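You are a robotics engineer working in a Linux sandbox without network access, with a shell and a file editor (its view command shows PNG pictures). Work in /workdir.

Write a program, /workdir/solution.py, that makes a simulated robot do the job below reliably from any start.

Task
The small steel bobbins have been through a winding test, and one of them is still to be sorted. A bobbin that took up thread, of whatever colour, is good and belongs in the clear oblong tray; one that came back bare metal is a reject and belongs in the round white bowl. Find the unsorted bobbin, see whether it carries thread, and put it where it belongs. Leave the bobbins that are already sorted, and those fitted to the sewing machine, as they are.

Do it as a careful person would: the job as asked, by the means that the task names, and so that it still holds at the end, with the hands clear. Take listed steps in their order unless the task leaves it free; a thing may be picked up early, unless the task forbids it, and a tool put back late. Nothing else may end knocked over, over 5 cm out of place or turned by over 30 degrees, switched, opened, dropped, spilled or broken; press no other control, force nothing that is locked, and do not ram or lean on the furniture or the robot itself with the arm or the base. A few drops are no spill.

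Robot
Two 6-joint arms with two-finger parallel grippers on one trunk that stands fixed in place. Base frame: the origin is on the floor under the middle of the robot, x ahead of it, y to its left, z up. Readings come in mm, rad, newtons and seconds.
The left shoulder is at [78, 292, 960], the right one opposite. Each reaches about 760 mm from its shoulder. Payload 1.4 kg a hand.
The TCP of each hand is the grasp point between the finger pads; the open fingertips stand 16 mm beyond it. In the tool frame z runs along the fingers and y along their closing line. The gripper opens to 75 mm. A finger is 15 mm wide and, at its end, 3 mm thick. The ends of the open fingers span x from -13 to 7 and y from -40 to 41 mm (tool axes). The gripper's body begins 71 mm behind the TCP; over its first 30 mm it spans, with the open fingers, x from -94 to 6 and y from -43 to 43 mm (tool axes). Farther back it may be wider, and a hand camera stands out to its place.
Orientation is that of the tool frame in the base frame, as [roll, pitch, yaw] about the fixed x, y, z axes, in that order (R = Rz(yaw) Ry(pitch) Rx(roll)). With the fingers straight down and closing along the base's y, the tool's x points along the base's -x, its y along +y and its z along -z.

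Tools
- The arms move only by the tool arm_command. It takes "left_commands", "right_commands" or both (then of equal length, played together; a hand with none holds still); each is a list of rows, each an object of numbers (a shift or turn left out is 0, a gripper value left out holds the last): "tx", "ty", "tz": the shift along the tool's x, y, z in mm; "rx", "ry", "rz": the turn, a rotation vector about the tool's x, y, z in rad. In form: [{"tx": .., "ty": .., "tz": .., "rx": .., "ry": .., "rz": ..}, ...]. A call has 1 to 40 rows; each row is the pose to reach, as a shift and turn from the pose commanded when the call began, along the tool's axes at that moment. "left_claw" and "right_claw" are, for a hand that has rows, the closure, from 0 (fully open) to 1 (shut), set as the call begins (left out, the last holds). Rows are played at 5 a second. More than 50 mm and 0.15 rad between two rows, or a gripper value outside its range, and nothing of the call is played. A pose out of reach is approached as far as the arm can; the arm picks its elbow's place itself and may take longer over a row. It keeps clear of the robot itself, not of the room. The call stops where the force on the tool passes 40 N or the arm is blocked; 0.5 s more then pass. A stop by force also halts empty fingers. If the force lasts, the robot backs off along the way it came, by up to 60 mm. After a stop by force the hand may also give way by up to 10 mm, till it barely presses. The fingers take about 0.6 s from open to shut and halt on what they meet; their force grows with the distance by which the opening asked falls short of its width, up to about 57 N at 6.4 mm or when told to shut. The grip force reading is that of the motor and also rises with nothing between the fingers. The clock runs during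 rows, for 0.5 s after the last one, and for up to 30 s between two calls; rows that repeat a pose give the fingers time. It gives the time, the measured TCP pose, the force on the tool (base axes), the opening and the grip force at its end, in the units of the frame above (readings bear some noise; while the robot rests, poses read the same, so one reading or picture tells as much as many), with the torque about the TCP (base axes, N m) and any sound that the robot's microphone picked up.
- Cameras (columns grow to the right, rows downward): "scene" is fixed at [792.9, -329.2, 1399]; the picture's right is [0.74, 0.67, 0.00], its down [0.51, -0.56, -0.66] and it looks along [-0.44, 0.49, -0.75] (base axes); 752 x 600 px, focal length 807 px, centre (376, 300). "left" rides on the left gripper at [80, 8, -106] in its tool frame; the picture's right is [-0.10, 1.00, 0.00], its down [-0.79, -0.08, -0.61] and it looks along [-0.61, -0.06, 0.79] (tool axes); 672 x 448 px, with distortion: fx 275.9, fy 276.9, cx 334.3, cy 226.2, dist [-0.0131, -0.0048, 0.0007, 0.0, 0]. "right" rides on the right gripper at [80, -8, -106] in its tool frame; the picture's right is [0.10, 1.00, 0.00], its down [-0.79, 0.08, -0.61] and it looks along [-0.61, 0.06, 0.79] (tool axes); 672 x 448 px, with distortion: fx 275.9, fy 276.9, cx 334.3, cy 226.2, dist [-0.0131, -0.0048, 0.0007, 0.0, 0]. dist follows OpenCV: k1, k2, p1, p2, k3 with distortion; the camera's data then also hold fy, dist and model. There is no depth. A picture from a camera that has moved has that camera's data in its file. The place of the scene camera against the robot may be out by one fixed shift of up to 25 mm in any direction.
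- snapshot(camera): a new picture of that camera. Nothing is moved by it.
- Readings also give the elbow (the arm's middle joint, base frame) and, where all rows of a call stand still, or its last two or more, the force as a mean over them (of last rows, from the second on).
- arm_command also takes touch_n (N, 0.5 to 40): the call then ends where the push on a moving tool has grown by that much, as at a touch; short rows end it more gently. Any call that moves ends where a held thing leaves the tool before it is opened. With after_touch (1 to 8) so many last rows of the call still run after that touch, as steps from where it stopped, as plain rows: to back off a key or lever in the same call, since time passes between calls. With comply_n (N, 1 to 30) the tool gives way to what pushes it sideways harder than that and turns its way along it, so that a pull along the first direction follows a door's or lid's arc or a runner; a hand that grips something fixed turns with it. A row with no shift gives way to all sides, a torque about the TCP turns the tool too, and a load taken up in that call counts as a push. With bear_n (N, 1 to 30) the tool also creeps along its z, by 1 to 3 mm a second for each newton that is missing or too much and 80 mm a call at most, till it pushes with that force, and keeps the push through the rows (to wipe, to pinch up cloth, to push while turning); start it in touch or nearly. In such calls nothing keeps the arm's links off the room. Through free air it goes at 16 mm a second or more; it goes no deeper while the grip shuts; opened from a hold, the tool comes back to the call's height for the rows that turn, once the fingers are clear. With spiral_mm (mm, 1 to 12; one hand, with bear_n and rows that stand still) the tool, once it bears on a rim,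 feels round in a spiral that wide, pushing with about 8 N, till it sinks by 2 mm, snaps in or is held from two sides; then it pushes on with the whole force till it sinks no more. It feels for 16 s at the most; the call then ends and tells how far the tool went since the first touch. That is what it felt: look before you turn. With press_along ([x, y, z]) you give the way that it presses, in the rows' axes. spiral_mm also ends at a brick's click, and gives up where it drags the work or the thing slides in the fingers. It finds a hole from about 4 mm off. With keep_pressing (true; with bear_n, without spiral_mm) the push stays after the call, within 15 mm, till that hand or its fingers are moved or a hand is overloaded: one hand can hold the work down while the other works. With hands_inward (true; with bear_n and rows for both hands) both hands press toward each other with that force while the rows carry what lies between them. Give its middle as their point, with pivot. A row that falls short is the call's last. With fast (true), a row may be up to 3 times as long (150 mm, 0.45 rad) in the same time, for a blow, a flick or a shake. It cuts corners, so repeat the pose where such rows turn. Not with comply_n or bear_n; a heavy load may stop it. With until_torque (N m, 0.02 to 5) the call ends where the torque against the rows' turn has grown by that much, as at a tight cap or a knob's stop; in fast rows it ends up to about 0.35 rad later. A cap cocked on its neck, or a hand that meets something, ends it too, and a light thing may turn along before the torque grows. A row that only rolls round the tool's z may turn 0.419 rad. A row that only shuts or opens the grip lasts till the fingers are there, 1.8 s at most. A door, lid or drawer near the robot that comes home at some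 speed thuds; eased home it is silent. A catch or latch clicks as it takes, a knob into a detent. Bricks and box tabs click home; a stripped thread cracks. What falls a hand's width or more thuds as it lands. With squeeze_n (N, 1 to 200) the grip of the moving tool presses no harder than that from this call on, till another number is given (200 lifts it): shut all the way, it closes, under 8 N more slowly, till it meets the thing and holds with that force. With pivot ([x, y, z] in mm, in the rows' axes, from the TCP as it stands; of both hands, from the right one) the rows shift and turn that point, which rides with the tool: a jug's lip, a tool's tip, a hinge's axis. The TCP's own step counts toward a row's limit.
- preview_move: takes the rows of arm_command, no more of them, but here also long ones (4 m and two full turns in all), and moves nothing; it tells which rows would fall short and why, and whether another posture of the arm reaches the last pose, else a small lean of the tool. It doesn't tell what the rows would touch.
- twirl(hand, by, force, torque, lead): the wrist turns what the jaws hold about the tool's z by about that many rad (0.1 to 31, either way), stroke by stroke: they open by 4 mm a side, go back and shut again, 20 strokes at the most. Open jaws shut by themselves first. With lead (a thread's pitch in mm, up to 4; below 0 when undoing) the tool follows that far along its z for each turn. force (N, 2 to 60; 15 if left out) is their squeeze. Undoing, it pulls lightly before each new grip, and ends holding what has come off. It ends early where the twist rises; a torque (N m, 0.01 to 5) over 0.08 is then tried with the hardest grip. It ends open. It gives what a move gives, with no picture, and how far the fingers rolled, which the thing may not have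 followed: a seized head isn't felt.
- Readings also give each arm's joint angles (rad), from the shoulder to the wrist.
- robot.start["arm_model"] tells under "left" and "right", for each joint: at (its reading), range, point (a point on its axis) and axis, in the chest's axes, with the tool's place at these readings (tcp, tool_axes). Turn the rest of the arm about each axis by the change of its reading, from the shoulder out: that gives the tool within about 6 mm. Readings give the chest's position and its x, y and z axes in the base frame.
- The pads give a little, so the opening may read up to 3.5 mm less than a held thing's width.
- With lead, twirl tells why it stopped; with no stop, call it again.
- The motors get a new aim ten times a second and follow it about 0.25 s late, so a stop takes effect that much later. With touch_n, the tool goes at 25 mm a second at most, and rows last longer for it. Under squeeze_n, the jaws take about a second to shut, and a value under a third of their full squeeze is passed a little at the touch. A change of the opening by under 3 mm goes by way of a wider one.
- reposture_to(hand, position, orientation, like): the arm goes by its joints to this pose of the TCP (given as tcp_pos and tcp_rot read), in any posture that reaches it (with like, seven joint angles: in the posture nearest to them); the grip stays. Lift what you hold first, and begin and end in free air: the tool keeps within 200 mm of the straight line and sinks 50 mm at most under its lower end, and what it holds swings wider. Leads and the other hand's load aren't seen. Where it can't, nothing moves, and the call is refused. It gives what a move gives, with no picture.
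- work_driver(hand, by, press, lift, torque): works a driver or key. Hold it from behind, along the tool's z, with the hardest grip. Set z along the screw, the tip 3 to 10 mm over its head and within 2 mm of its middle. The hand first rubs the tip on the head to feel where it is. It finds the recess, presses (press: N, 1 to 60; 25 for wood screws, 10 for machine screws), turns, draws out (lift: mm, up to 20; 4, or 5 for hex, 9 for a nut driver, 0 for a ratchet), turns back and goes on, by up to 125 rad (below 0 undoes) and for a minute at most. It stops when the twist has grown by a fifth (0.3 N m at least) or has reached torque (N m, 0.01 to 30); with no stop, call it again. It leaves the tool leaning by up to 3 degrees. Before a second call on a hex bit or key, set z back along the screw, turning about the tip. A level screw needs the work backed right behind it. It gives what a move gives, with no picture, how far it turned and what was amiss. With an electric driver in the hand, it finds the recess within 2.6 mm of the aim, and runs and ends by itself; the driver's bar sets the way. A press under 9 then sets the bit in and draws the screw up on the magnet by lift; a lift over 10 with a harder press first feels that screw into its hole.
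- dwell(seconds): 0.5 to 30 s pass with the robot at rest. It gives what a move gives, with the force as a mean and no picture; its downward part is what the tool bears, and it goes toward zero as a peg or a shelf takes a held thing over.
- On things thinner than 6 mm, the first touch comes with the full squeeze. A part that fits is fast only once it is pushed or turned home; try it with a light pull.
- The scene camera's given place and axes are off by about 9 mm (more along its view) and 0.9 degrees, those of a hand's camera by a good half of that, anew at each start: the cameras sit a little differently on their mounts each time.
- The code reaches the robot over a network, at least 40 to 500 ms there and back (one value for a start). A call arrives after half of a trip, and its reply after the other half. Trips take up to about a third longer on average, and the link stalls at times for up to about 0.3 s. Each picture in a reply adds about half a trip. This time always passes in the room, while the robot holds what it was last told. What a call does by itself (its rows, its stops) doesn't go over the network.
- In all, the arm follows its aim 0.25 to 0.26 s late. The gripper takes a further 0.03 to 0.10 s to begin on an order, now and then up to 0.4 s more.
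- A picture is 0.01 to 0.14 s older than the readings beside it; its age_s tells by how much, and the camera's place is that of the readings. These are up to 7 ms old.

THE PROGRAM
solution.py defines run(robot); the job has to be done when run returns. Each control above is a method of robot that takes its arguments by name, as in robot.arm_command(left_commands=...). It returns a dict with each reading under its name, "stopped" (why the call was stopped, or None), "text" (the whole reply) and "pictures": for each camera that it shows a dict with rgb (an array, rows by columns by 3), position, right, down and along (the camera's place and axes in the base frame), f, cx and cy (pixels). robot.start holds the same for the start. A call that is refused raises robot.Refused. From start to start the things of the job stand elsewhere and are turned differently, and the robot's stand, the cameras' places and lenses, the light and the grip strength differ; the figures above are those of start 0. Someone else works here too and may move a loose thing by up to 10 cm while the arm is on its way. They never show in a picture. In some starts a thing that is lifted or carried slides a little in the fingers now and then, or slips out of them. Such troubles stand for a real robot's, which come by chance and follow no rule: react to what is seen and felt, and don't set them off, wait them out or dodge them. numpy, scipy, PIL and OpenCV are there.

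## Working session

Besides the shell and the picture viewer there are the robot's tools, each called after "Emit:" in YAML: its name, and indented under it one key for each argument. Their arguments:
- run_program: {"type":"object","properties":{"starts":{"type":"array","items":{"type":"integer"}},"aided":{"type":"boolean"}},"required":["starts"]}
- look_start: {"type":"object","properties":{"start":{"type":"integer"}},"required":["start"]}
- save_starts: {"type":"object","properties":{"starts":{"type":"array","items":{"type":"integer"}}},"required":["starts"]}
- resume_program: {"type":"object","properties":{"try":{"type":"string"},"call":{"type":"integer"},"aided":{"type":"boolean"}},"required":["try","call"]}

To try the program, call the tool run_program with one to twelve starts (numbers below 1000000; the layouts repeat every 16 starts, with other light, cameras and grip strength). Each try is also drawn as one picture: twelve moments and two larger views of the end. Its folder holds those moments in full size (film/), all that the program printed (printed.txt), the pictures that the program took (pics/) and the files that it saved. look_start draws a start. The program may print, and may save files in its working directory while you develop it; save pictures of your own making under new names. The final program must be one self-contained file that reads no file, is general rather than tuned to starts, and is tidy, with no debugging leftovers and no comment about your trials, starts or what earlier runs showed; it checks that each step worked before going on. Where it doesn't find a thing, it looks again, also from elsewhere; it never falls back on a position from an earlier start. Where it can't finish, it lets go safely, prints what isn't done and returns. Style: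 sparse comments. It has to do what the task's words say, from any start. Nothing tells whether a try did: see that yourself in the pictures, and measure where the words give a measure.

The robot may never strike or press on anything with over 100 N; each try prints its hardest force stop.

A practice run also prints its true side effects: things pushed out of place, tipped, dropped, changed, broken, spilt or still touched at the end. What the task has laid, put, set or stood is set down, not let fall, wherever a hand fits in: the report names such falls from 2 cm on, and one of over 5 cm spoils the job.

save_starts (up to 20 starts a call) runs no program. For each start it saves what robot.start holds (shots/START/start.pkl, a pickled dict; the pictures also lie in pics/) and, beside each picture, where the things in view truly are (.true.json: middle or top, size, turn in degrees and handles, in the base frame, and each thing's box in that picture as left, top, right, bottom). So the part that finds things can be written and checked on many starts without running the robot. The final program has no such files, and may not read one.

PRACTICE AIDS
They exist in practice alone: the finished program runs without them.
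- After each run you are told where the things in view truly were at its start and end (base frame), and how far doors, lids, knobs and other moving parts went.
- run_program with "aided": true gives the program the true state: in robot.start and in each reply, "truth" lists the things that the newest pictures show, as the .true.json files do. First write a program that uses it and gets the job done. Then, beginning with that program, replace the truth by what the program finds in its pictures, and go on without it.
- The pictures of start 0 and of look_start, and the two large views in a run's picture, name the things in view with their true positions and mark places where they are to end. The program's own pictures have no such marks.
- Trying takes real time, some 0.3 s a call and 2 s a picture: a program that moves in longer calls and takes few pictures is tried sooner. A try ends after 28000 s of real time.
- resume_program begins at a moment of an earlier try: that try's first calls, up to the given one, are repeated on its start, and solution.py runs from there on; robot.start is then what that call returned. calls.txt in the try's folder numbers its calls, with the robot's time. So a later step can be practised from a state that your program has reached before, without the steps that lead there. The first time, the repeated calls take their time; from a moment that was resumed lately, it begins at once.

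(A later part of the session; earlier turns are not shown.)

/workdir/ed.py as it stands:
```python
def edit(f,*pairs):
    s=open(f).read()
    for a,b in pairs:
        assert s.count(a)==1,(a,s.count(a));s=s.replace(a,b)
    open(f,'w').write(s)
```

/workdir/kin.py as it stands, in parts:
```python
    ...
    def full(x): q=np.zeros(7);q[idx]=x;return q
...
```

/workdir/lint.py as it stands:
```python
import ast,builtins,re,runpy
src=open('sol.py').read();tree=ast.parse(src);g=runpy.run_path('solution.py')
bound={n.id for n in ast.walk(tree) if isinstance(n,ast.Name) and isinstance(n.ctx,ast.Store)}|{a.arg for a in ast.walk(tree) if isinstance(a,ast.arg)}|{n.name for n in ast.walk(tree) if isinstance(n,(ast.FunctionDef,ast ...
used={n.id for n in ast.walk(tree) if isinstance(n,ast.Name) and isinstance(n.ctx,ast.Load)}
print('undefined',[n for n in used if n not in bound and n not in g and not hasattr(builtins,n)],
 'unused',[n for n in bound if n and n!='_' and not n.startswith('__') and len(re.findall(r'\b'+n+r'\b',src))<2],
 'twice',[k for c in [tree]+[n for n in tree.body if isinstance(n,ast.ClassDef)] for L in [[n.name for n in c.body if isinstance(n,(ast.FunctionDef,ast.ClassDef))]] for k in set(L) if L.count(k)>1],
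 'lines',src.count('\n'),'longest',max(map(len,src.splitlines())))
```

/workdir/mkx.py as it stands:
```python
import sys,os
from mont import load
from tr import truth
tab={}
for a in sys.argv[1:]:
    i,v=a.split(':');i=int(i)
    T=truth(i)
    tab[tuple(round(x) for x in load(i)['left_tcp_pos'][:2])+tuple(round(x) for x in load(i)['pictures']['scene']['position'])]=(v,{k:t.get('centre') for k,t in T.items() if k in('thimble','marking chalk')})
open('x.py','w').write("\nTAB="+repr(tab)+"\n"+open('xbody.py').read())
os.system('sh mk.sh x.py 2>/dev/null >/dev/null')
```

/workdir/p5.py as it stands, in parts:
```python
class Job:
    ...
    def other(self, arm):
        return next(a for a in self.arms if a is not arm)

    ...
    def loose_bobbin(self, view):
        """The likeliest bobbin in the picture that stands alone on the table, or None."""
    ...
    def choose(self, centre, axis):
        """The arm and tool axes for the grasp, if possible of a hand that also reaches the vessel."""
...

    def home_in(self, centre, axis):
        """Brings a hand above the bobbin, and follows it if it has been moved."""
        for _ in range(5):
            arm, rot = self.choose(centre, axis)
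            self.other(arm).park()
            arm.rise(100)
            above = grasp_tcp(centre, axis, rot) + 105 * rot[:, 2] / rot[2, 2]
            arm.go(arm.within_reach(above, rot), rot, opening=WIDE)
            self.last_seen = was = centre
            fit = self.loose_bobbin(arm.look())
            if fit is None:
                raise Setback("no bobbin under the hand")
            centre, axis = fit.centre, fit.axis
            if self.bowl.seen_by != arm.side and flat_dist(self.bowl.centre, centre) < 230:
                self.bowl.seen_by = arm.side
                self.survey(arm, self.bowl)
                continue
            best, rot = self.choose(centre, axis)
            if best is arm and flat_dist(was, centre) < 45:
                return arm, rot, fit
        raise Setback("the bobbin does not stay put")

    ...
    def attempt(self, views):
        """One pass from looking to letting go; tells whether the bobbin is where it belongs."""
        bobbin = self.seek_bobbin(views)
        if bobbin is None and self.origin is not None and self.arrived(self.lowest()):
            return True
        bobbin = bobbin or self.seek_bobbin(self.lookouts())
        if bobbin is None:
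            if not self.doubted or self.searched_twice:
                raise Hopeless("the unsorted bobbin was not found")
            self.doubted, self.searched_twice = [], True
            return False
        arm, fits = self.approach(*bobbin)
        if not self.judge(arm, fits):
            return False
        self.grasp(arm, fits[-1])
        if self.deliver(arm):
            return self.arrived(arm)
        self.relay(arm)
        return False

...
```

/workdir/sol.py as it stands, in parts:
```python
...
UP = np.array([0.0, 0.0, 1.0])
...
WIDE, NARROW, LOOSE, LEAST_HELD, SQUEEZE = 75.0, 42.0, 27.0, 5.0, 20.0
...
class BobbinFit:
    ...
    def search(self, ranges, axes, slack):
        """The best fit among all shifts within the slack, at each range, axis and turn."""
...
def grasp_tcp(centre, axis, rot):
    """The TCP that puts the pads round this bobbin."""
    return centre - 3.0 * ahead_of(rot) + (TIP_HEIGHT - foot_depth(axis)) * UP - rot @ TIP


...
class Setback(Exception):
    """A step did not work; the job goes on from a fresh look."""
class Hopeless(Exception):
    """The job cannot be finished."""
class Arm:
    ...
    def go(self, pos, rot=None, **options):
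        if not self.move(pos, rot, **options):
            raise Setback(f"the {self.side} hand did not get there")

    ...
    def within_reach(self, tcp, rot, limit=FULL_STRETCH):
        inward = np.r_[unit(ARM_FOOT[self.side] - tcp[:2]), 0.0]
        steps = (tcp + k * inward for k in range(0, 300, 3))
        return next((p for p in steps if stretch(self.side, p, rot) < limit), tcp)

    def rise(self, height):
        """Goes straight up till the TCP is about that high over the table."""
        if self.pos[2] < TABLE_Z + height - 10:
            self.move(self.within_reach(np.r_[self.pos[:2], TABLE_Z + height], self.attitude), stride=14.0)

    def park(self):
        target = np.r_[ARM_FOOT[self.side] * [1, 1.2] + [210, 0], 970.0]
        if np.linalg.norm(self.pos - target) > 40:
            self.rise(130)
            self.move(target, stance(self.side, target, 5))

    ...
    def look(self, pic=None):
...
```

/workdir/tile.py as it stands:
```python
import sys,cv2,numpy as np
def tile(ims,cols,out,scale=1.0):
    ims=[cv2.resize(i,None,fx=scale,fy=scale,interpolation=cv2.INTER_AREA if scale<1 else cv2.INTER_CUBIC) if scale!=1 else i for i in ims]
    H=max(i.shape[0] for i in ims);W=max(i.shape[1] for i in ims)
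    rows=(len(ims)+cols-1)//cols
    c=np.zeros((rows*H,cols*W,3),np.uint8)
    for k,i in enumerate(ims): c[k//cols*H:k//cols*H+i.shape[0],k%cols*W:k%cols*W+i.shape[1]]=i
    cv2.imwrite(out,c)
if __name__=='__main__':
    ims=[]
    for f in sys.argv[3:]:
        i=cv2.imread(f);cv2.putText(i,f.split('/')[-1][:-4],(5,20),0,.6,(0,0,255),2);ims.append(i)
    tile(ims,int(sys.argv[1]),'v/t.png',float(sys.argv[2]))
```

View /workdir/v/t.png

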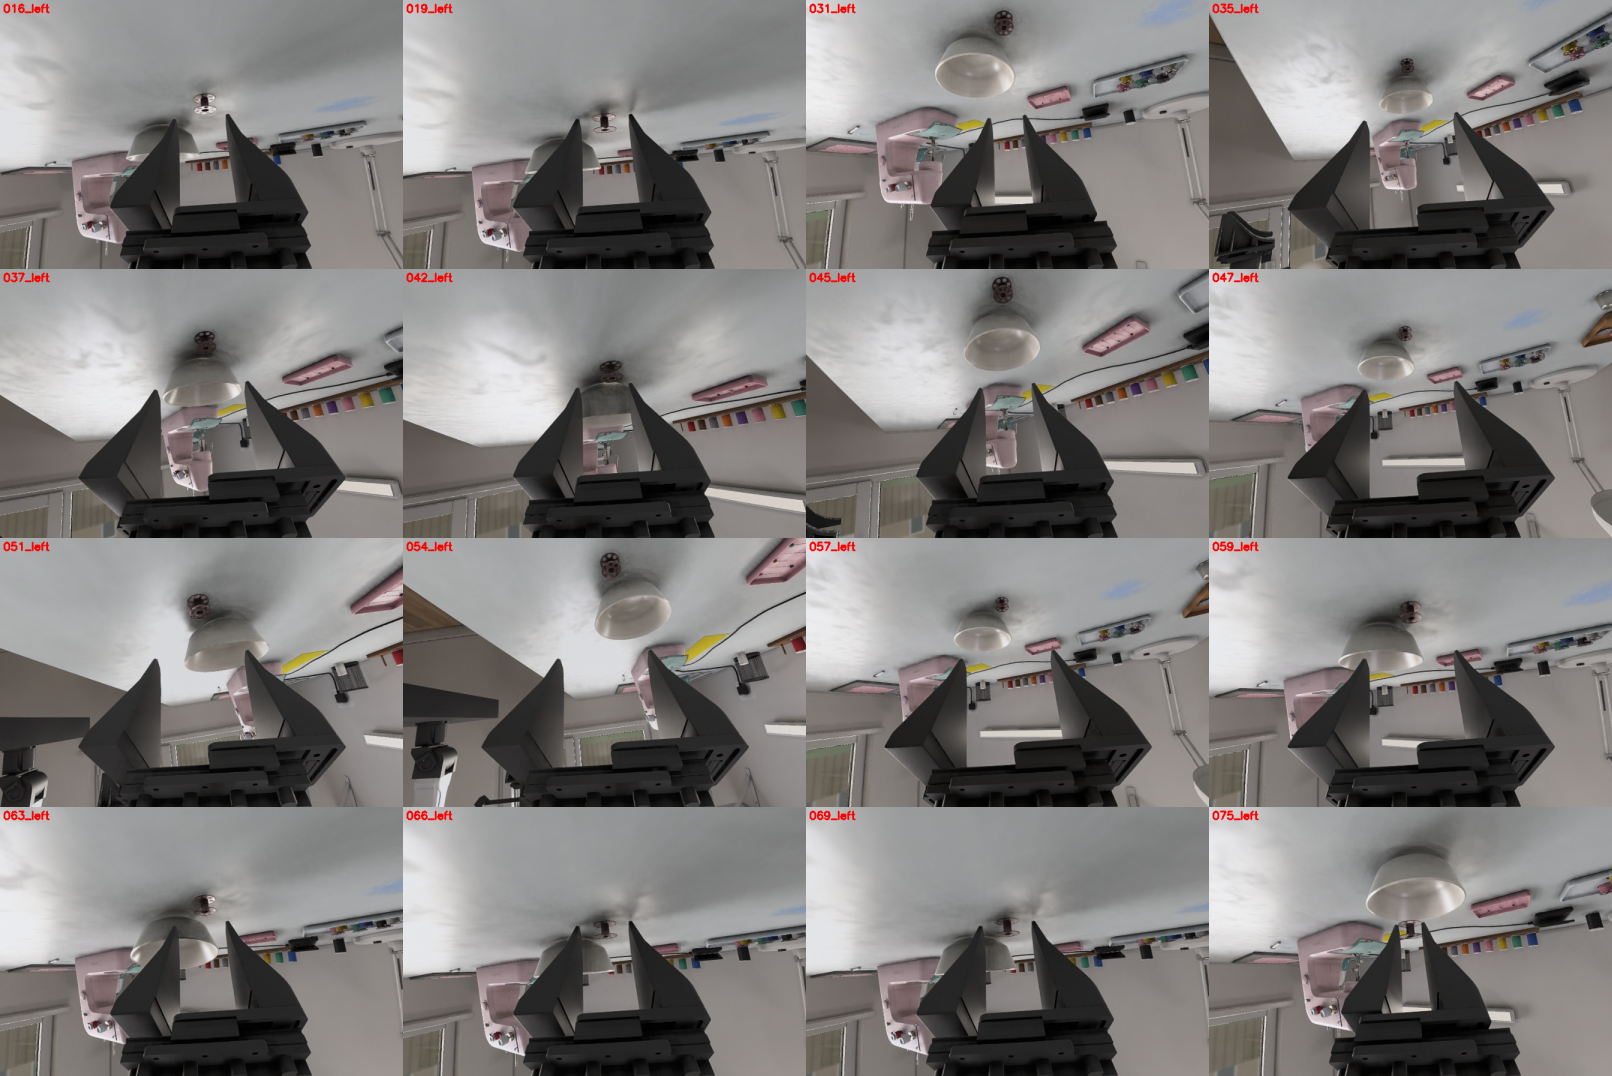

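```bash
cd /workdir && mkdir -p bak/c5 && cp p?.py bak/c5/ && python3 - <<'E'
from ed import edit
edit('p5.py',('''    def home_in(self, centre, axis):
        """Brings a hand above the bobbin, and follows it if it has been moved."""
        for _ in range(5):
            arm, rot = self.choose(centre, axis)
            self.other(arm).park()
            arm.rise(100)
            above = grasp_tcp(centre, axis, rot) + 105 * rot[:, 2] / rot[2, 2]
            arm.go(arm.within_reach(above, rot), rot, opening=WIDE)
            self.last_seen = was = centre
            fit = self.loose_bobbin(arm.look())
            if fit is None:
                raise Setback("no bobbin under the hand")
            centre, axis = fit.centre, fit.axis
''','''    def hover(self, arm, rot, centre, axis):
        """The bobbin as the hand sees it from well above this place, or else from nearer."""
        self.other(arm).park()
        arm.rise(100)
        self.last_seen = centre
        for offset in (105 * rot[:, 2] / rot[2, 2], 65 * UP):
            arm.go(arm.within_reach(grasp_tcp(centre, axis, rot) + offset, rot), rot, opening=WIDE)
            fit = self.loose_bobbin(arm.look())
            if fit:
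                return fit
        self.tried.append((centre, rot))
        raise Setback("no bobbin under the hand")

    def home_in(self, centre, axis):
        """Brings a hand above the bobbin, and follows it if it has been moved."""
        for _ in range(5):
            arm, rot = self.choose(centre, axis)
            fit = self.hover(arm, rot, centre, axis)
            was, centre, axis = centre, fit.centre, fit.axis
'''),
('''                raise Hopeless("the unsorted bobbin was not found")
''','''                raise Hopeless("the unsorted bobbin was not found" if self.origin is None
                               else f"the bobbin shows neither on the table nor in the {self.goal.name}")
'''))
E
python3 mkx.py 12:sliprim 28:sliprim 17:slip 3:sliprim 5:slip 7:slip && python3 lint.py
```

```text
undefined [] unused [] twice [] lines 1123 longest 115
```

Emit:
run_program:
  starts: [12,28,17,3,5,7]
  aided: true

```text
start 12: the program ran to its end; ended at 234 s after 101 calls; force stops 0; side effects: none; picture: runs/021_start12/film.png
truly, at the start (base frame, mm): empty bobbin middle [472.0, 2.0, 756.0], turned 129.0 degrees; bead bowl top [407.0, -148.0, 754.0], turned 77.0 degrees; bead bowl middle [407.0, -148.0, 771.0], turned 77.0 degrees; thread tension knob middle [666.0, -350.0, 924.0], turned to 135.0 degrees (shut 0.0, open 270.0)
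truly, at the end (base frame, mm): empty bobbin middle [412.0, -153.0, 764.0], turned -159.0 degrees; bead bowl top [411.0, -154.0, 754.0], turned 78.0 degrees; bead bowl middle [411.0, -154.0, 771.0], turned 78.0 degrees; thread tension knob middle [666.0, -350.0, 924.0], turned to 135.0 degrees (shut 0.0, open 270.0); spindle cap middle [667.0, -399.0, 925.0], turned -90.0 degrees; top thread bobbin middle [675.0, -399.0, 924.0], turned -90.0 degrees; speed switch middle [678.0, -451.0, 905.0], slid to 0.0 (shut 0.0, open 10.0); sewing light button middle [684.0, -442.0, 930.0], slid to -0.0 (shut 0.0, open 2.0); start and stop button middle [671.0, -450.0, 854.0], slid to -0.0 (shut 0.0, open 2.0); marking chalk middle [648.0, 331.0, 753.0], turned -70.0 degrees
truly, parts that move: thread tension knob turns from 0 (shut) to 270 (open) degrees: 135 at the start, 135 to 135 on the way, 135 at the end; bobbin cover slides from 0 (shut) to 34 (open) mm: 0 at the start, 0 to 0 on the way, 0 at the end; needle bar slides from 0 (shut) to 15 (open) mm: 0.1 at the start, 0.1 to 0.1 on the way, 0.1 at the end; presser foot slides from 0 (shut) to 7 (open) mm: 0.5 at the start, 0.5 to 0.5 on the way, 0.5 at the end; start and stop button slides from 0 (shut) to 2 (open) mm: -0 at the start, -0 to -0 on the way, -0 at the end; thread take-up lever turns from 0 (shut) to 60 (open) degrees: 0 at the start, 0 to 0 on the way, 0 at the end; presser foot lever turns from 0 (shut) to 75 (open) degrees: -0 at the start, -0 to -0 on the way, -0 at the end; bobbin winder spindle turns from 0 (shut) to 360 (open) degrees: -0 at the start, -0 to -0 on the way, -0 at the end
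VARIANT sliprim
Looking again: the bobbin is no longer where it was | Looking again: the bobbin slipped out | Looking again: the bobbin is no longer where it was | Not done: the bobbin shows neither on the table nor in the bowl

start 28: the program ran to its end; ended at 113 s after 58 calls; force stops 0; side effects: none; picture: runs/021_start28/film.png
truly, at the start (base frame, mm): empty bobbin middle [472.0, 2.0, 756.0], turned 129.0 degrees; bead bowl top [407.0, -148.0, 754.0], turned 77.0 degrees; bead bowl middle [407.0, -148.0, 771.0], turned 77.0 degrees; thread tension knob middle [666.0, -350.0, 924.0], turned to 135.0 degrees (shut 0.0, open 270.0); spindle cap middle [667.0, -399.0, 925.0], turned -90.0 degrees; top thread bobbin middle [675.0, -399.0, 924.0], turned -90.0 degrees; thimble middle [650.0, 240.0, 760.0], turned -90.0 degrees; bobbin cover middle [684.0, -320.0, 802.0], slid to 0.0 (shut 0.0, open 34.0); sewing light button middle [684.0, -442.0, 930.0], slid to -0.0 (shut 0.0, open 2.0); needle bar middle [720.0, -321.0, 854.0], slid to 0.1 (shut 0.0, open 15.0); speed switch middle [678.0, -451.0, 905.0], slid to 0.0 (shut 0.0, open 10.0); dotted fabric piece middle [711.0, -286.0, 802.0]; floral fabric piece middle [712.0, -285.0, 800.0]; start and stop button middle [671.0, -450.0, 854.0], slid to -0.0 (shut 0.0, open 2.0); presser foot middle [725.0, -321.0, 820.0], slid to 0.5 (shut 0.0, open 7.0); sewing machine middle [714.0, -371.0, 879.0], turned -90.0 degrees
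truly, at the end (base frame, mm): empty bobbin middle [407.0, -151.0, 760.0], turned -163.0 degrees; bead bowl top [409.0, -150.0, 754.0], turned 77.0 degrees; bead bowl middle [409.0, -150.0, 771.0], turned 77.0 degrees; start and stop button middle [671.0, -450.0, 854.0], slid to -0.0 (shut 0.0, open 2.0)
truly, parts that move: thread tension knob turns from 0 (shut) to 270 (open) degrees: 135 at the start, 135 to 135 on the way, 135 at the end; bobbin cover slides from 0 (shut) to 34 (open) mm: 0 at the start, 0 to 0 on the way, 0 at the end; sewing light button slides from 0 (shut) to 2 (open) mm: -0 at the start, -0 to -0 on the way, -0 at the end; needle bar slides from 0 (shut) to 15 (open) mm: 0.1 at the start, 0.1 to 0.1 on the way, 0.1 at the end; speed switch slides from 0 (shut) to 10 (open) mm: 0 at the start, 0 to 0 on the way, 0 at the end; start and stop button slides from 0 (shut) to 2 (open) mm: -0 at the start, -0 to -0 on the way, -0 at the end; presser foot slides from 0 (shut) to 7 (open) mm: 0.5 at the start, 0.5 to 0.5 on the way, 0.5 at the end; presser foot lever turns from 0 (shut) to 75 (open) degrees: -0 at the start, -0 to -0 on the way, -0 at the end
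VARIANT sliprim
Looking again: the bobbin slipped out | Done: the bobbin is in the bowl.

start 17: the program ran to its end; ended at 493 s after 165 calls; force stops 0; side effects: none; picture: runs/021_start17/film.png
truly, at the start (base frame, mm): empty bobbin middle [536.0, 70.0, 756.0], turned 95.0 degrees; bead bowl top [591.0, -23.0, 754.0], turned 16.0 degrees; bead bowl middle [591.0, -23.0, 771.0], turned 16.0 degrees; thread tension knob middle [666.0, -300.0, 924.0], turned to 135.0 degrees (shut 0.0, open 270.0); spindle cap middle [667.0, -349.0, 925.0], turned -90.0 degrees; top thread bobbin middle [675.0, -349.0, 924.0], turned -90.0 degrees; bobbin cover middle [684.0, -270.0, 802.0], slid to 0.0 (shut 0.0, open 34.0); needle bar middle [720.0, -271.0, 854.0], slid to 0.1 (shut 0.0, open 15.0); dotted fabric piece middle [711.0, -236.0, 802.0]; floral fabric piece middle [712.0, -235.0, 800.0]; sewing light button middle [685.0, -392.0, 930.0], slid to -0.0 (shut 0.0, open 2.0); speed switch middle [678.0, -401.0, 905.0], slid to 0.0 (shut 0.0, open 10.0); start and stop button middle [671.0, -400.0, 854.0], slid to -0.0 (shut 0.0, open 2.0); presser foot middle [725.0, -271.0, 820.0], slid to 0.5 (shut 0.0, open 7.0); sewing machine middle [714.0, -321.0, 879.0], turned -90.0 degrees; bobbin winder spindle middle [722.0, -382.0, 974.0], turned to -0.0 degrees (shut 0.0, open 360.0)
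truly, at the end (base frame, mm): empty bobbin middle [564.0, 26.0, 756.0], turned 96.0 degrees; bead bowl top [591.0, -23.0, 754.0], turned 16.0 degrees; spindle cap middle [667.0, -349.0, 925.0], turned -90.0 degrees; thread tension knob middle [666.0, -300.0, 924.0], turned to 135.0 degrees (shut 0.0, open 270.0); top thread bobbin middle [675.0, -349.0, 924.0], turned -90.0 degrees; speed switch middle [678.0, -401.0, 905.0], slid to 0.0 (shut 0.0, open 10.0); sewing light button middle [685.0, -392.0, 930.0], slid to -0.0 (shut 0.0, open 2.0); start and stop button middle [671.0, -400.0, 854.0], slid to -0.0 (shut 0.0, open 2.0)
truly, parts that move: thread tension knob turns from 0 (shut) to 270 (open) degrees: 135 at the start, 135 to 135 on the way, 135 at the end; bobbin cover slides from 0 (shut) to 34 (open) mm: 0 at the start, 0 to 0 on the way, 0 at the end; needle bar slides from 0 (shut) to 15 (open) mm: 0.1 at the start, 0.1 to 0.1 on the way, 0.1 at the end; sewing light button slides from 0 (shut) to 2 (open) mm: -0 at the start, -0 to -0 on the way, -0 at the end; speed switch slides from 0 (shut) to 10 (open) mm: 0 at the start, 0 to 0 on the way, 0 at the end; start and stop button slides from 0 (shut) to 2 (open) mm: -0 at the start, -0 to -0 on the way, -0 at the end; presser foot slides from 0 (shut) to 7 (open) mm: 0.5 at the start, 0.5 to 0.5 on the way, 0.5 at the end; bobbin winder spindle turns from 0 (shut) to 360 (open) degrees: -0 at the start, -0 to -0 on the way, -0 at the end
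VARIANT slip
Looking again: the bobbin slipped out | Looking again: no bobbin under the hand | Looking again: no bobbin under the hand | Looking again: the bobbin is no longer where it was | Looking again: no bobbin under the hand | Looking again: no bobbin under the hand | Looking again: the bobbin is no longer where it was | Looking again: the bobbin is no longer where it was | Looking again: no bobbin under the hand | Looking again: no hand gets at the bobbin | Looking again: no bobbin under the hand | Not done: the bobbin could not be put away

start 3: the program ran to its end; ended at 105 s after 59 calls; force stops 0; side effects: none; picture: runs/021_start3/film.png
truly, at the start (base frame, mm): empty bobbin middle [551.0, 116.0, 756.0], turned 147.0 degrees; bead bowl top [498.0, -195.0, 754.0], turned -73.0 degrees; bead bowl middle [498.0, -195.0, 771.0], turned -73.0 degrees; dotted fabric piece middle [711.0, -286.0, 802.0]; floral fabric piece middle [712.0, -285.0, 800.0]; sewing light button middle [684.0, -442.0, 930.0], slid to -0.0 (shut 0.0, open 2.0); sewing machine middle [714.0, -371.0, 879.0], turned -90.0 degrees; bobbin winder spindle middle [722.0, -432.0, 974.0], turned to -0.0 degrees (shut 0.0, open 360.0); marking chalk middle [648.0, 331.0, 753.0], turned -70.0 degrees; handwheel middle [716.0, -493.0, 908.0], turned to -0.0 degrees (shut 0.0, open 360.0); thimble middle [650.0, 240.0, 760.0], turned -90.0 degrees
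truly, at the end (base frame, mm): empty bobbin middle [492.0, -197.0, 760.0], turned 133.0 degrees; bead bowl top [498.0, -193.0, 754.0], turned -73.0 degrees; bead bowl middle [498.0, -193.0, 771.0], turned -73.0 degrees; thread tension knob middle [666.0, -350.0, 924.0], turned to 135.0 degrees (shut 0.0, open 270.0); spindle cap middle [667.0, -399.0, 925.0], turned -90.0 degrees; top thread bobbin middle [675.0, -399.0, 924.0], turned -90.0 degrees; speed switch middle [678.0, -451.0, 905.0], slid to 0.0 (shut 0.0, open 10.0); sewing light button middle [684.0, -442.0, 930.0], slid to -0.0 (shut 0.0, open 2.0); start and stop button middle [671.0, -450.0, 854.0], slid to -0.0 (shut 0.0, open 2.0); marking chalk middle [648.0, 331.0, 753.0], turned -70.0 degrees
truly, parts that move: sewing light button slides from 0 (shut) to 2 (open) mm: -0 at the start, -0 to -0 on the way, -0 at the end; bobbin winder spindle turns from 0 (shut) to 360 (open) degrees: -0 at the start, -0 to -0 on the way, -0 at the end; handwheel turns from 0 (shut) to 360 (open) degrees: -0 at the start, -0 to -0 on the way, -0 at the end; thread tension knob turns from 0 (shut) to 270 (open) degrees: 135 at the start, 135 to 135 on the way, 135 at the end; speed switch slides from 0 (shut) to 10 (open) mm: 0 at the start, 0 to 0 on the way, 0 at the end; start and stop button slides from 0 (shut) to 2 (open) mm: -0 at the start, -0 to -0 on the way, -0 at the end; bobbin cover slides from 0 (shut) to 34 (open) mm: 0 at the start, 0 to 0 on the way, 0 at the end; needle bar slides from 0 (shut) to 15 (open) mm: 0.1 at the start, 0.1 to 0.1 on the way, 0.1 at the end
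VARIANT sliprim
Looking again: the bobbin slipped out | Done: the bobbin is in the bowl.

start 5: the program ran to its end; ended at 103 s after 54 calls; force stops 0; side effects: none; picture: runs/021_start5/film.png
truly, at the start (base frame, mm): empty bobbin middle [525.0, -31.0, 756.0], turned 84.0 degrees; bead bowl top [573.0, -254.0, 754.0], turned 118.0 degrees; marking chalk middle [648.0, 331.0, 753.0], turned -70.0 degrees; bead bowl middle [573.0, -254.0, 771.0], turned 118.0 degrees; thimble middle [650.0, 240.0, 760.0], turned -90.0 degrees; green sewing button middle [726.0, 304.0, 755.0], turned -32.0 degrees; purple sewing button middle [746.0, 345.0, 755.0], turned -66.0 degrees; thread tension knob middle [666.0, -350.0, 924.0], turned to 135.0 degrees (shut 0.0, open 270.0); orange sewing button middle [746.0, 328.0, 755.0], turned -6.0 degrees; button tray middle [750.0, 310.0, 757.0], turned -90.0 degrees
truly, at the end (base frame, mm): empty bobbin middle [569.0, -254.0, 760.0], turned 72.0 degrees; bead bowl top [573.0, -254.0, 754.0], turned 118.0 degrees; bead bowl middle [573.0, -254.0, 771.0], turned 118.0 degrees; thread tension knob middle [666.0, -350.0, 924.0], turned to 135.0 degrees (shut 0.0, open 270.0); start and stop button middle [671.0, -450.0, 854.0], slid to -0.0 (shut 0.0, open 2.0); marking chalk middle [648.0, 331.0, 753.0], turned -70.0 degrees; bobbin cover middle [684.0, -320.0, 802.0], slid to 0.0 (shut 0.0, open 34.0)
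truly, parts that move: thread tension knob turns from 0 (shut) to 270 (open) degrees: 135 at the start, 135 to 135 on the way, 135 at the end; bobbin cover slides from 0 (shut) to 34 (open) mm: 0 at the start, 0 to 0 on the way, 0 at the end; needle bar slides from 0 (shut) to 15 (open) mm: 0.1 at the start, 0.1 to 0.1 on the way, 0.1 at the end; presser foot slides from 0 (shut) to 7 (open) mm: 0.5 at the start, 0.5 to 0.5 on the way, 0.5 at the end; start and stop button slides from 0 (shut) to 2 (open) mm: -0 at the start, -0 to -0 on the way, -0 at the end; speed switch slides from 0 (shut) to 10 (open) mm: 0 at the start, 0 to 0 on the way, 0 at the end; sewing light button slides from 0 (shut) to 2 (open) mm: -0 at the start, -0 to -0 on the way, -0 at the end; thread take-up lever turns from 0 (shut) to 60 (open) degrees: 0 at the start, 0 to 0 on the way, 0 at the end
VARIANT slip
Looking again: the bobbin slipped out | Done: the bobbin is in the bowl.

start 7: the program ran to its end; ended at 142 s after 75 calls; force stops 0; side effects: none; picture: runs/021_start7/film.png
truly, at the start (base frame, mm): empty bobbin middle [581.0, 193.0, 756.0], turned 103.0 degrees; bead bowl top [608.0, -108.0, 754.0], turned 145.0 degrees; bead bowl middle [608.0, -108.0, 771.0], turned 145.0 degrees; thread tension knob middle [716.0, -300.0, 924.0], turned to 135.0 degrees (shut 0.0, open 270.0)
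truly, at the end (base frame, mm): empty bobbin middle [606.0, -109.0, 760.0], turned 77.0 degrees; bead bowl top [609.0, -109.0, 754.0], turned 146.0 degrees
truly, parts that move: thread tension knob turns from 0 (shut) to 270 (open) degrees: 135 at the start, 135 to 135 on the way, 135 at the end; bobbin cover slides from 0 (shut) to 34 (open) mm: 0 at the start, 0 to 0 on the way, 0 at the end; needle bar slides from 0 (shut) to 15 (open) mm: 0.1 at the start, 0.1 to 0.1 on the way, 0.1 at the end; presser foot slides from 0 (shut) to 7 (open) mm: 0.5 at the start, 0.5 to 0.5 on the way, 0.5 at the end; presser foot lever turns from 0 (shut) to 75 (open) degrees: -0 at the start, -0 to -0 on the way, -0 at the end
VARIANT slip
Looking again: the left hand did not get there | Looking again: the bobbin slipped out | Done: the bobbin is in the bowl.
```

```bash
cd /workdir && sed -n 1,32p runs/021_start7/full.txt | cut -c1-150; echo ======; sed -n 58,150p runs/021_start12/full.txt | grep -v snap | cut -c1-120
```

```text
   find bowl [ 587.5 -141.9  773.9] [-0.01  0.03] [ 587.8 -142.9  736.9]
   find bowl [ 587.3 -142.4  773.5] [-0.01  0.03] [ 587.7 -143.7  736.5]
   fit loose_bobbin [565.9 173.7 746.1] [-0.007  0.     1.   ] 0.85 3.45
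  #1 r t6.2 pos[272.5, -362.0, 968.5] F[1.7, -0.3, -0.6] o75.2   err [ 2.5 -2.  -1.5] tilt 5
  #2 l t10.2 pos[524.9, 189.7, 877.9] F[-4.9, 1.4, 0.3] o75.0   err [-1.4 -1.2  3.4] tilt 22
  #3 snap left
   find bowl [ 619.5 -111.1  786.4] [-0.01  0.03] [ 620.1 -112.2  749.5]
   fit loose_bobbin [582.9 192.8 747.9] [0.014 0.014 1.   ] 0.86 3.45
  #4 l t14.0 pos[584.3, 192.4, 816.9] F[-4.1, 0.6, 1.7] o75.0   err [ 3.8 -0.9  0.2] tilt 22
  #5 snap left
      close [-1.4  0.8  4.6] 0.9
   fit track [581.5 193.6 752.6] [0.012 0.009 1.   ] 0.9 3.45
  #6 l t17.6 pos[584.9, 192.1, 815.3] F[-2.0, -0.1, 0.6] o42.0   grip 42.0
  #7 l t19.1 pos[576.9, 194.4, 783.3] F[-7.7, 1.4, 1.6] o42.0   err [-2.2  0.3 -3. ] tilt 22
  #8 snap left
      close [0.1 0.1 0. ] 0.87
   fit track [581.7 193.7 752.6] [0.015 0.007 1.   ] 0.87 3.45
   evidence -0.97
   evidence -0.82
> grasp
  #9 l t22.9 pos[576.1, 194.9, 766.7] F[0.0, 0.3, 1.7] o42.0   err [-3.1  0.7  0.4] tilt 22
  #10 snap left
      close [ 1.3 -0.  -0.3] 0.82
   fit track [582.9 193.7 752.2] [0.022 0.006 1.   ] 0.82 3.45
  #11 l t25.2 pos[583.2, 193.0, 767.4] F[-3.5, 0.4, 1.8] o42.0   err [ 2.7 -1.2  1.4] tilt 22
  #12 snap left
      close [-1.2 -0.8  0.8] 0.79
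   fit track [581.7 192.9 753.1] [0.018 0.021 1.   ] 0.79 3.45
  #13 l t27.2 pos[581.1, 192.7, 767.1] F[6.3, -1.7, -0.3] o42.0   err [ 1.9 -0.7  0.3] tilt 22
  #14 snap left
      close [ 0.1 -0.4  0.3] 0.78
   fit track [581.8 192.5 753.4] [0.013 0.02  1.   ] 0.78 3.45
======
   find bowl [ 407.3 -151.5  789.7] [-0.01  0.01] [ 407.7 -151.7  752.7]
   fit loose_bobbin [411.5 -40.2 755.3] [-0.083  0.996 -0.021] 0.67 3.45
  #33 r t61.9 pos[265.3, -358.8, 969.8] F[-3.9, 2.0, -2.9] o27.3   err [-4.7  1.2 -0.2] tilt 5
  #34 l t67.6 pos[407.0, 11.0, 876.5] F[-3.7, 2.8, -0.3] o75.0   err [-0.7 -0.4  2.1] tilt 26
   find bowl [ 399.1 -160.7  798.5] [-0.01  0.04] [ 399.6 -162.3  761.5]
   fit loose_bobbin [410.  -50.1 763.2] [-0.011 -0.006  1.   ] 0.54 3.45
  #36 l t76.1 pos[403.4, -46.3, 835.1] F[0.0, 0.8, -0.6] o75.0   err [-3.4  0.5  3.2] tilt 29
      close [-6.6  3.4  3.3] 0.11
Looking again: the bobbin is no longer where it was
> let_go
  #38 l t79.0 pos[404.8, -46.7, 864.8] F[0.9, -0.4, -2.7] o75.0   err [ 1.4 -0.4 -5.2] tilt 29
   find bowl [ 400.6 -156.3  799. ] [0.   0.04] [ 400.4 -157.8  762. ]
   fit loose_bobbin [408.7 -46.4 765.8] [-0.015  0.999 -0.048] 0.57 3.45
  #40 l t87.9 pos[409.9, 6.4, 876.5] F[-3.1, 2.3, -1.1] o75.0   err [-1.6  0.9  2.1] tilt 26
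   find bowl [ 400.9 -159.3  798.4] [-0.02  0.05] [ 401.5 -161.2  761.5]
   fit loose_bobbin [411.6 -48.2 763.4] [ 0.023 -0.063  0.998] 0.59 3.45
  #42 l t99.0 pos[271.0, 358.2, 968.2] F[-1.2, -0.8, -2.0] o75.0   err [ 1.  -1.8 -1.8] tilt 5
  #43 r t103.0 pos[382.6, -84.1, 883.2] F[-3.6, -3.1, 0.0] o75.0   err [-2.  -3.1  1.1] tilt 21
   find bowl [ 410.2 -149.3  789.1] [-0.01  0.01] [ 410.5 -149.6  752.1]
   fit loose_bobbin [412.6 -37.9 756. ] [-0.084  0.996 -0.015] 0.65 3.45
  #45 r t109.4 pos[413.7, -36.2, 819.5] F[-5.0, -4.6, 0.4] o75.0   err [ 3.6  2.  -0.6] tilt 22
      close [ 0.7 -1.   0.5] 0.66
   fit track [413.3 -38.9 756.4] [-0.084  0.996 -0.015] 0.66 3.45
  #47 r t112.7 pos[414.9, -35.5, 818.8] F[-3.1, -2.0, 0.2] o42.1   grip 42.0
  #48 r t114.3 pos[410.2, -39.0, 783.2] F[0.6, -0.3, 1.5] o42.1   err [-0.6  0.2 -2.3] tilt 22
      close [-1.3 -0.4  2.9] 0.72
   fit track [412.  -39.3 759.3] [-0.092  0.995 -0.03 ] 0.72 3.45
   evidence -0.59
   evidence -1.21
> grasp
  #50 r t120.1 pos[408.6, -40.7, 767.3] F[-0.3, 0.5, 2.0] o42.1   err [-0.9 -1.1 -1. ] tilt 22
      close [ 0.5  0.7 -0. ] 0.74
   fit track [412.5 -38.6 759.3] [-0.093  0.995 -0.027] 0.74 3.45
  #52 r t124.5 pos[409.3, -42.0, 767.1] F[0.5, -0.5, 2.6] o11.1    #53 r t125.4 pos[409.3, -41.9, 767.1] F[-1.2, -0.3, 1
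  #54 r t127.6 pos[408.6, -39.0, 827.2] F[-0.6, -0.2, -2.1] o11.1   err [ 0.2  0.1 -0. ] tilt 22
> deliver
  #55 r t129.8 pos[406.4, -150.6, 827.8] F[3.3, 1.5, -1.3] o11.1   err [-0.2  0.6  0.6] tilt 22
   find bowl [ 407.5 -150.2  788.4] [0.04 0.04] [ 406.  -151.5  751.4]
  #57 r t131.8 pos[400.7, -155.0, 811.2] F[-1.6, 0.5, 1.0] o11.1   err [-1.5 -1.8 -2.6] tilt 22
   find bowl [ 406.2 -148.8  787.9] [-0.    0.04] [ 406.4 -150.4  751. ]
> set_down
  #59 r t134.0 pos[401.7, -150.6, 776.3] F[0.4, 0.3, 2.6] o11.1   err [-0.9  1.4 -1. ] tilt 22
  #60 r t135.2 pos[401.2, -152.0, 771.8] F[0.0, -0.1, 2.0] o11.1   err [-0.5 -1.4 -1. ] tilt 22
  #61 r t136.3 pos[401.3, -152.3, 769.9] F[0.0, 0.8, 4.9] o11.1   err [ 0.1 -0.3  1.6] tilt 22
  #62 r t137.5 pos[401.5, -152.2, 769.9] F[-1.0, -0.9, 4.1] o11.1   err [0.2 0.1 3.5] tilt 22
  #63 r t138.7 pos[403.2, -151.4, 770.0] F[-0.6, -0.9, 3.3] o27.1   grip 27.0
  #64 r t140.7 pos[405.9, -150.6, 841.6] F[-0.5, 1.5, -2.7] o27.1   err [2.7 0.8 1.6] tilt 22
> arrived
      close [15.9 -3.   0.2] 0.13
  #66 r t143.6 pos[405.9, -150.6, 851.7] F[-0.1, 0.2, -1.4] o75.3   err [-0.5 -0.2  0.7] tilt 22
   find bowl [ 410.7 -156.8  786.8] [-0.03 -0.01] [ 412.  -156.6  749.8]
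      close [ 1.7  0.2 -8.6] 0.12
  #68 r t150.2 pos[412.3, -156.2, 881.8] F[0.4, 1.2, -1.8] o75.3   err [0.3 0.4 0.8] tilt 22
   find bowl [ 410.3 -158.3  787.1] [-0.03 -0.01] [ 411.3 -157.9  750.1]
      close [ 3.9  5.3 -7.1] 0.09
  #70 r t156.7 pos[409.8, -158.4, 835.3] F[-0.3, -0.3, 1.7] o75.3   err [-1.5 -0.5 -0.7] tilt 22
   find bowl [ 411.8 -156.1  787.8] [0.04 0.03] [ 410.3 -157.4  750.9]
      close [-13.5 -20.8  -5.8] 0.15
  #72 r t165.0 pos[411.6, -158.2, 871.1] F[0.3, -0.1, -2.1] o75.3   err [1.8 0.2 1.1] tilt 22
   find bowl [ 410.1 -156.8  787.2] [-0.01 -0.  ] [ 410.7 -156.6  750.2]
   find bowl [ 410.9 -165.8  789.6] [-0.01  0.03] [ 411.3 -166.8  752.6]
> arrived
  #75 r t168.2 pos[409.8, -166.9, 850.5] F[0.5, -0.2, 2.1] o75.3   err [-1.5 -0.1 -0.5] tilt 22
   find bowl [ 409.7 -157.3  786.3] [-0.02 -0.01] [ 410.5 -157.   749.3]
      close [ 1.6  1.6 -8.4] 0.11
  #77 r t174.8 pos[411.9, -155.9, 882.6] F[0.1, -0.8, -2.1] o75.3   err [1.4 1.1 1.6] tilt 22
   find bowl [ 409.5 -157.1  787.7] [-0.02 -0.02] [ 410.1 -156.4  750.7]
      close [ 3.9  5.4 -7.1] 0.12
  #79 r t181.9 pos[410.8, -157.2, 834.8] F[0.3, 0.8, 1.6] o75.3   err [ 0.7 -0.8 -1.2] tilt 22
   find bowl [ 411.8 -155.9  788. ] [0.04 0.04] [ 410.3 -157.3  751. ]
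      close [-19.3 -20.8  -8.9] 0.3
  #81 r t190.0 pos[410.5, -156.6, 880.1] F[0.4, -1.0, -1.8] o75.3   err [-0.3  0.6  0.1] tilt 22
  #82 r t193.0 pos[266.7, -363.5, 969.5] F[-0.6, 1.2, -2.6] o75.3   err [-3.3 -3.5 -0.5] tilt 5
```

```bash
cd /workdir && sed -n 33,50p runs/021_start7/full.txt | cut -c1-170; echo =====; sed -n 38,130p runs/021_start17/full.txt | grep -v -E "snap|find bowl" | cut -c1-110; L=$(ls runs/021_start17/pics/*.png | sed -n 10,21p); python3 tile.py 4 0.5 $L
```

```text
  #15 l t30.7 pos[579.4, 192.4, 766.8] F[2.1, -0.7, -0.5] o19.3    #16 l t31.8 pos[579.4, 192.4, 766.8] F[2.5, -0.9, 0.2] o19.3   grip 0.0
  #17 l t34.0 pos[580.0, 193.2, 822.1] F[-0.3, 0.9, -1.2] o19.3   err [-1.2  0.6 -5. ] tilt 22
  #18 l t36.3 pos[592.0, 85.5, 823.3] F[2.1, 0.3, 0.0] o19.3  left hand out of reach, approached as far as the arm can: row 6 (row 6: the arm can't take that pose from th
Looking again: the left hand did not get there
> let_go
  #19 l t38.6 pos[579.7, 193.5, 820.1] F[7.1, -2.0, -0.9] o19.3   err [-1.5  0.9 -7. ] tilt 22
> set_down
  #20 l t40.4 pos[581.3, 192.6, 774.7] F[0.1, -0.8, 0.5] o19.3   err [ 0.1 -0.  -0.4] tilt 22
  #21 l t41.6 pos[579.6, 193.2, 768.5] F[2.6, -1.2, 0.2] o19.3   err [-1.7  0.6 -2.7] tilt 22
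  #22 l t42.8 pos[580.6, 192.9, 766.5] F[-0.5, -0.4, 2.5] o19.3   err [ 1.  -0.3  1.5] tilt 22
  #23 l t44.0 pos[582.0, 192.4, 766.8] F[-2.2, -0.1, 0.8] o19.3   err [ 1.4 -0.5  3.8] tilt 22
  #24 l t45.2 pos[583.3, 192.1, 766.8] F[2.9, 0.8, 1.3] o27.3   grip 27.0
  #25 l t47.2 pos[584.2, 192.0, 833.5] F[0.4, 0.5, -3.0] o27.3   err [ 0.9 -0.1 -3.3] tilt 22
  #26 l t48.9 pos[582.7, 192.1, 869.0] F[-0.1, 0.4, -2.5] o27.3   err [-1.5  0.1 -1. ] tilt 22
  #27 snap left
   find bowl [ 616.6 -105.2  792.3] [-0.    0.02] [ 616.8 -105.9  755.3]
   fit loose_bobbin [583.9 190.5 751.8] [0.011 0.009 1.   ] 0.86 3.45
  #28 l t52.8 pos[536.5, 200.8, 876.4] F[2.4, -0.3, 0.3] o74.9   err [-0.9  0.5  1.9] tilt 22
=====
  #21 l t44.8 pos[510.4, 110.0, 875.4] F[4.6, -2.9, -0.9] o74.7   err [ 1.5 -1.4  1.3] tilt 36
  #23 l t51.3 pos[551.0, 48.6, 837.1] F[-5.9, 2.8, 0.5] o74.7   err [1.3 1.6 3. ] tilt 36
Looking again: no bobbin under the hand
> let_go
  #25 l t62.6 pos[550.1, 49.0, 868.1] F[1.2, -1.0, -2.5] o74.7   err [-0.9  0.4 -1.9] tilt 36
> arrived
  #28 l t73.4 pos[520.6, 12.9, 851.6] F[-5.7, 3.3, 0.8] o74.7   err [-0.8 -0.2  0.6] tilt 22
      close [116.2 -22.9 -92.5] 0.23
  #30 l t81.5 pos[515.8, 25.3, 877.0] F[7.2, -4.9, 0.4] o74.7   err [-4.2  0.  -4. ] tilt 22
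      close [ 71.8  -4.7 -57.7] 0.18
  #32 l t88.7 pos[532.9, 21.6, 836.9] F[-0.9, -0.3, 1.4] o74.7   err [0.4 0.6 0.9] tilt 22
      close [ 70.1  -6.6 -46.9] 0.18
  #34 l t97.2 pos[531.1, 22.1, 880.1] F[-8.3, 5.1, -2.5] o74.7   err [ 0.8 -1.   0.1] tilt 22
  #35 l t101.2 pos[275.2, 361.1, 972.2] F[2.0, -0.5, -0.3] o74.7   err [5.2 1.1 2.2] tilt 5
  #37 l t105.0 pos[397.1, 198.9, 937.8] F[-1.4, 1.4, 0.2] o74.7   err [-2.9 -1.1 -2.2] tilt 15
   fit loose_bobbin [550.1  21.2 724.7] [0.025 0.052 0.998] 0.54 3.45
  #39 l t111.7 pos[446.3, 81.6, 872.8] F[0.1, 1.0, 1.8] o74.7   err [-4.7 -2.8 -1.3] tilt 36
  #41 l t118.2 pos[519.5, 46.3, 835.9] F[-5.3, 2.7, 0.6] o74.7   err [ 1.7 -1.3  1.8] tilt 36
Looking again: no bobbin under the hand
> let_go
  #43 l t122.5 pos[518.5, 45.7, 870.1] F[-1.0, 0.5, -1.7] o74.7   err [-1.  -0.6  0.1] tilt 36
   fit loose_bobbin [557.5  24.  761.2] [-0.    -0.004  1.   ] 0.66 3.45
  #46 l t134.6 pos[467.9, 44.5, 873.7] F[4.3, -2.0, -0.8] o74.7   err [-0.2  1.1 -0.1] tilt 40
  #48 l t139.2 pos[552.8, 19.3, 834.2] F[-5.7, 3.1, 0.0] o74.7   err [-0.7 -2.4  0.4] tilt 40
   fit loose_bobbin [565.6  38.2 743.9] [ 0.099 -0.051  0.994] 0.72 3.45
  #50 l t146.2 pos[562.7, 46.3, 820.4] F[-6.6, 2.2, 0.0] o74.7   err [-0.5  0.2  8.5] tilt 41
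      close [ 1.  -6.8  1.9] 0.3
   fit track [566.6  31.5 745.8] [ 0.053 -0.012  0.999] 0.3 3.45
  #52 l t152.0 pos[563.1, 46.4, 821.2] F[-4.1, 0.5, 0.1] o42.0   grip 42.0
  #53 l t153.6 pos[562.0, 43.2, 771.1] F[-1.6, 1.6, 3.1] o42.0   err [-2.1  3.9 -7.7] tilt 41
  #54 l t154.8 pos[561.1, 40.5, 771.0] F[4.0, -1.9, -2.2] o42.0   err [-3.   1.2 -7.8] tilt 41
  #55 l t156.0 pos[565.5, 39.8, 778.1] F[6.3, -2.1, -2.2] o42.0   err [ 1.4  0.5 -0.7] tilt 41
      close [ 1.4 -1.5  1.6] 0.23
Looking again: the bobbin is no longer where it was
> let_go
  #57 l t161.0 pos[567.7, 38.8, 868.8] F[0.8, 0.2, -2.5] o42.0   err [ 2.2 -1.  -1.2] tilt 41
   fit loose_bobbin [557.   24.7 762. ] [ 0.001 -0.007  1.   ] 0.65 3.45
  #60 l t170.3 pos[503.1, 116.6, 879.3] F[4.6, -1.4, 0.3] o74.9   err [ 0.5 -1.4  6. ] tilt 45
  #62 l t175.6 pos[557.8, 27.8, 834.9] F[-5.6, 2.6, 0.1] o74.9   err [ 1.4 -0.   1.6] tilt 45
Looking again: no bobbin under the hand
> let_go
  #64 l t183.4 pos[558.0, 27.7, 869.0] F[5.3, -1.0, -1.8] o74.9   err [ 0.2 -0.1 -1. ] tilt 45
> arrived
  #67 l t190.7 pos[520.4, 12.1, 851.1] F[-6.8, 5.0, -0.9] o74.9   err [-1.2  0.7  0.1] tilt 22
      close [ 99.9 -14.8 -75.6] 0.21
```

View /workdir/v/t.png

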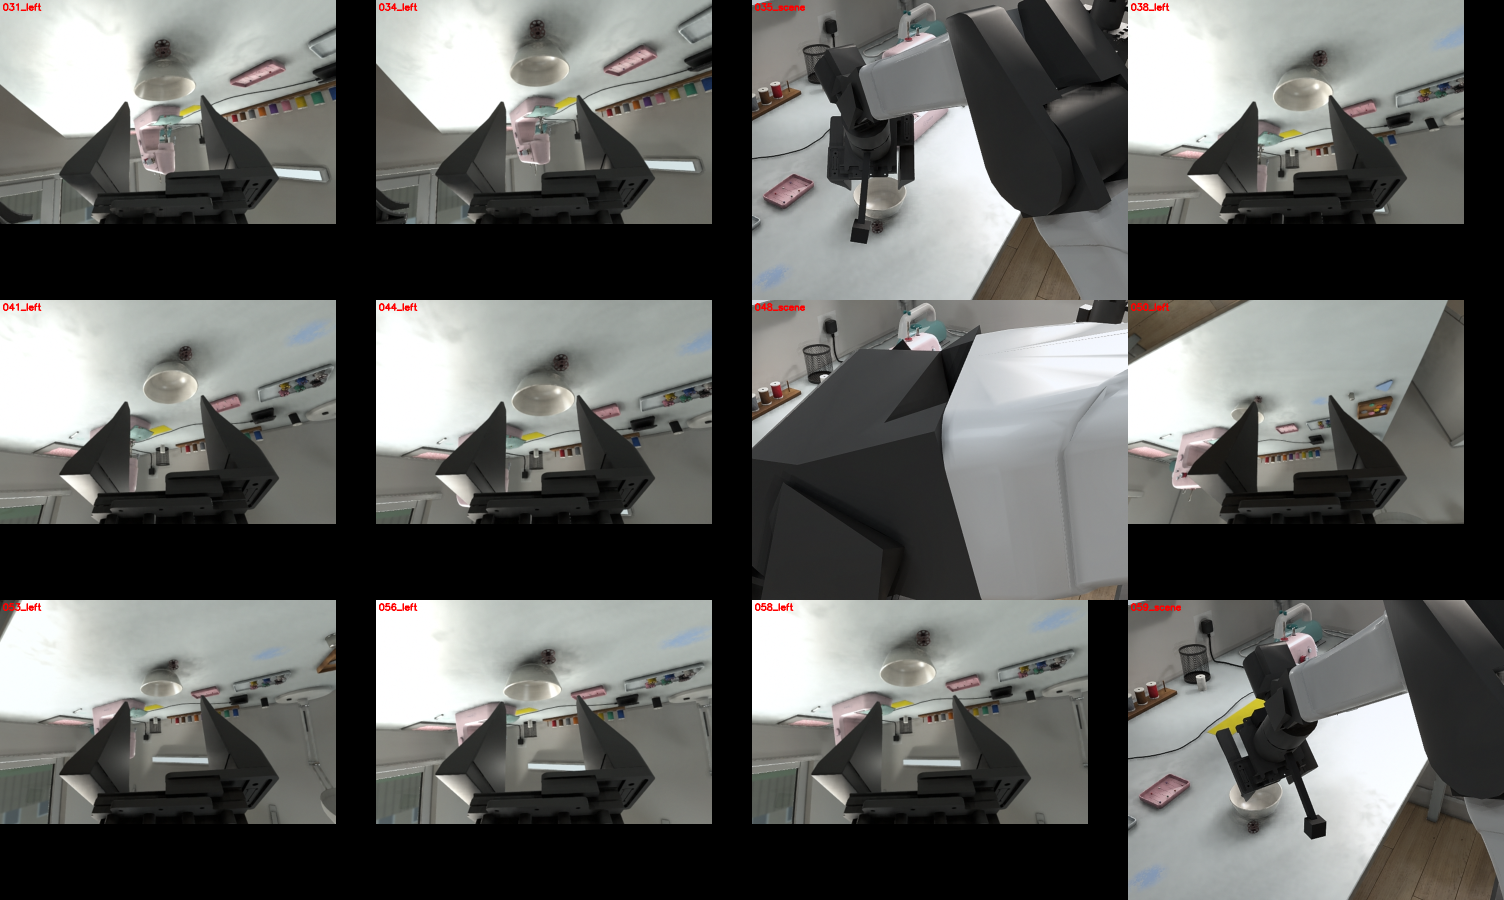

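```bash
cd /workdir && python3 - <<'E'
import glob,re,os,numpy as np
n=0;out=[]
for d in sorted(glob.glob('runs/*')):
    pr=open(d+'/printed.txt').read() if os.path.exists(d+'/printed.txt') else ''
    f=open(d+'/full.txt').read() if os.path.exists(d+'/full.txt') else pr
    if 'VARIANT' in pr or not f.strip(): continue
    n+=1
    ev=set(re.findall(r'(slipped out|missed the bobbin)',f))
    if ev: print(d,ev)
    L=f.splitlines();bowl=None;first=None
    for l in L:
        m=re.search(r'find bowl \[\s*([-\d.e+]+)\s+([-\d.e+]+)',l)
        if m: bowl=np.array([float(m[1]),float(m[2])])
        m=re.search(r'fit (\w+) \[\s*([-\d.e+]+)\s+([-\d.e+]+)',l)
        if m:
            last=np.array([float(m[2]),float(m[3])]);first=last if first is None else first
        if l.startswith('> grasp') and first is not None and bowl is not None:
            if np.linalg.norm(last-first)>55: out.append((d[5:],round(np.linalg.norm(last-first)),round(np.linalg.norm(last-bowl))))
            break
print(n,'runs');print(out)
E
```

```text
runs/009_start22 {'missed the bobbin'}
54 runs
[('018_start112', 72, 240), ('018_start114', 100, 133), ('019_start116', 89, 156), ('019_start118', 66, 364), ('019_start120', 117, 336), ('019_start121', 90, 365)]
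```

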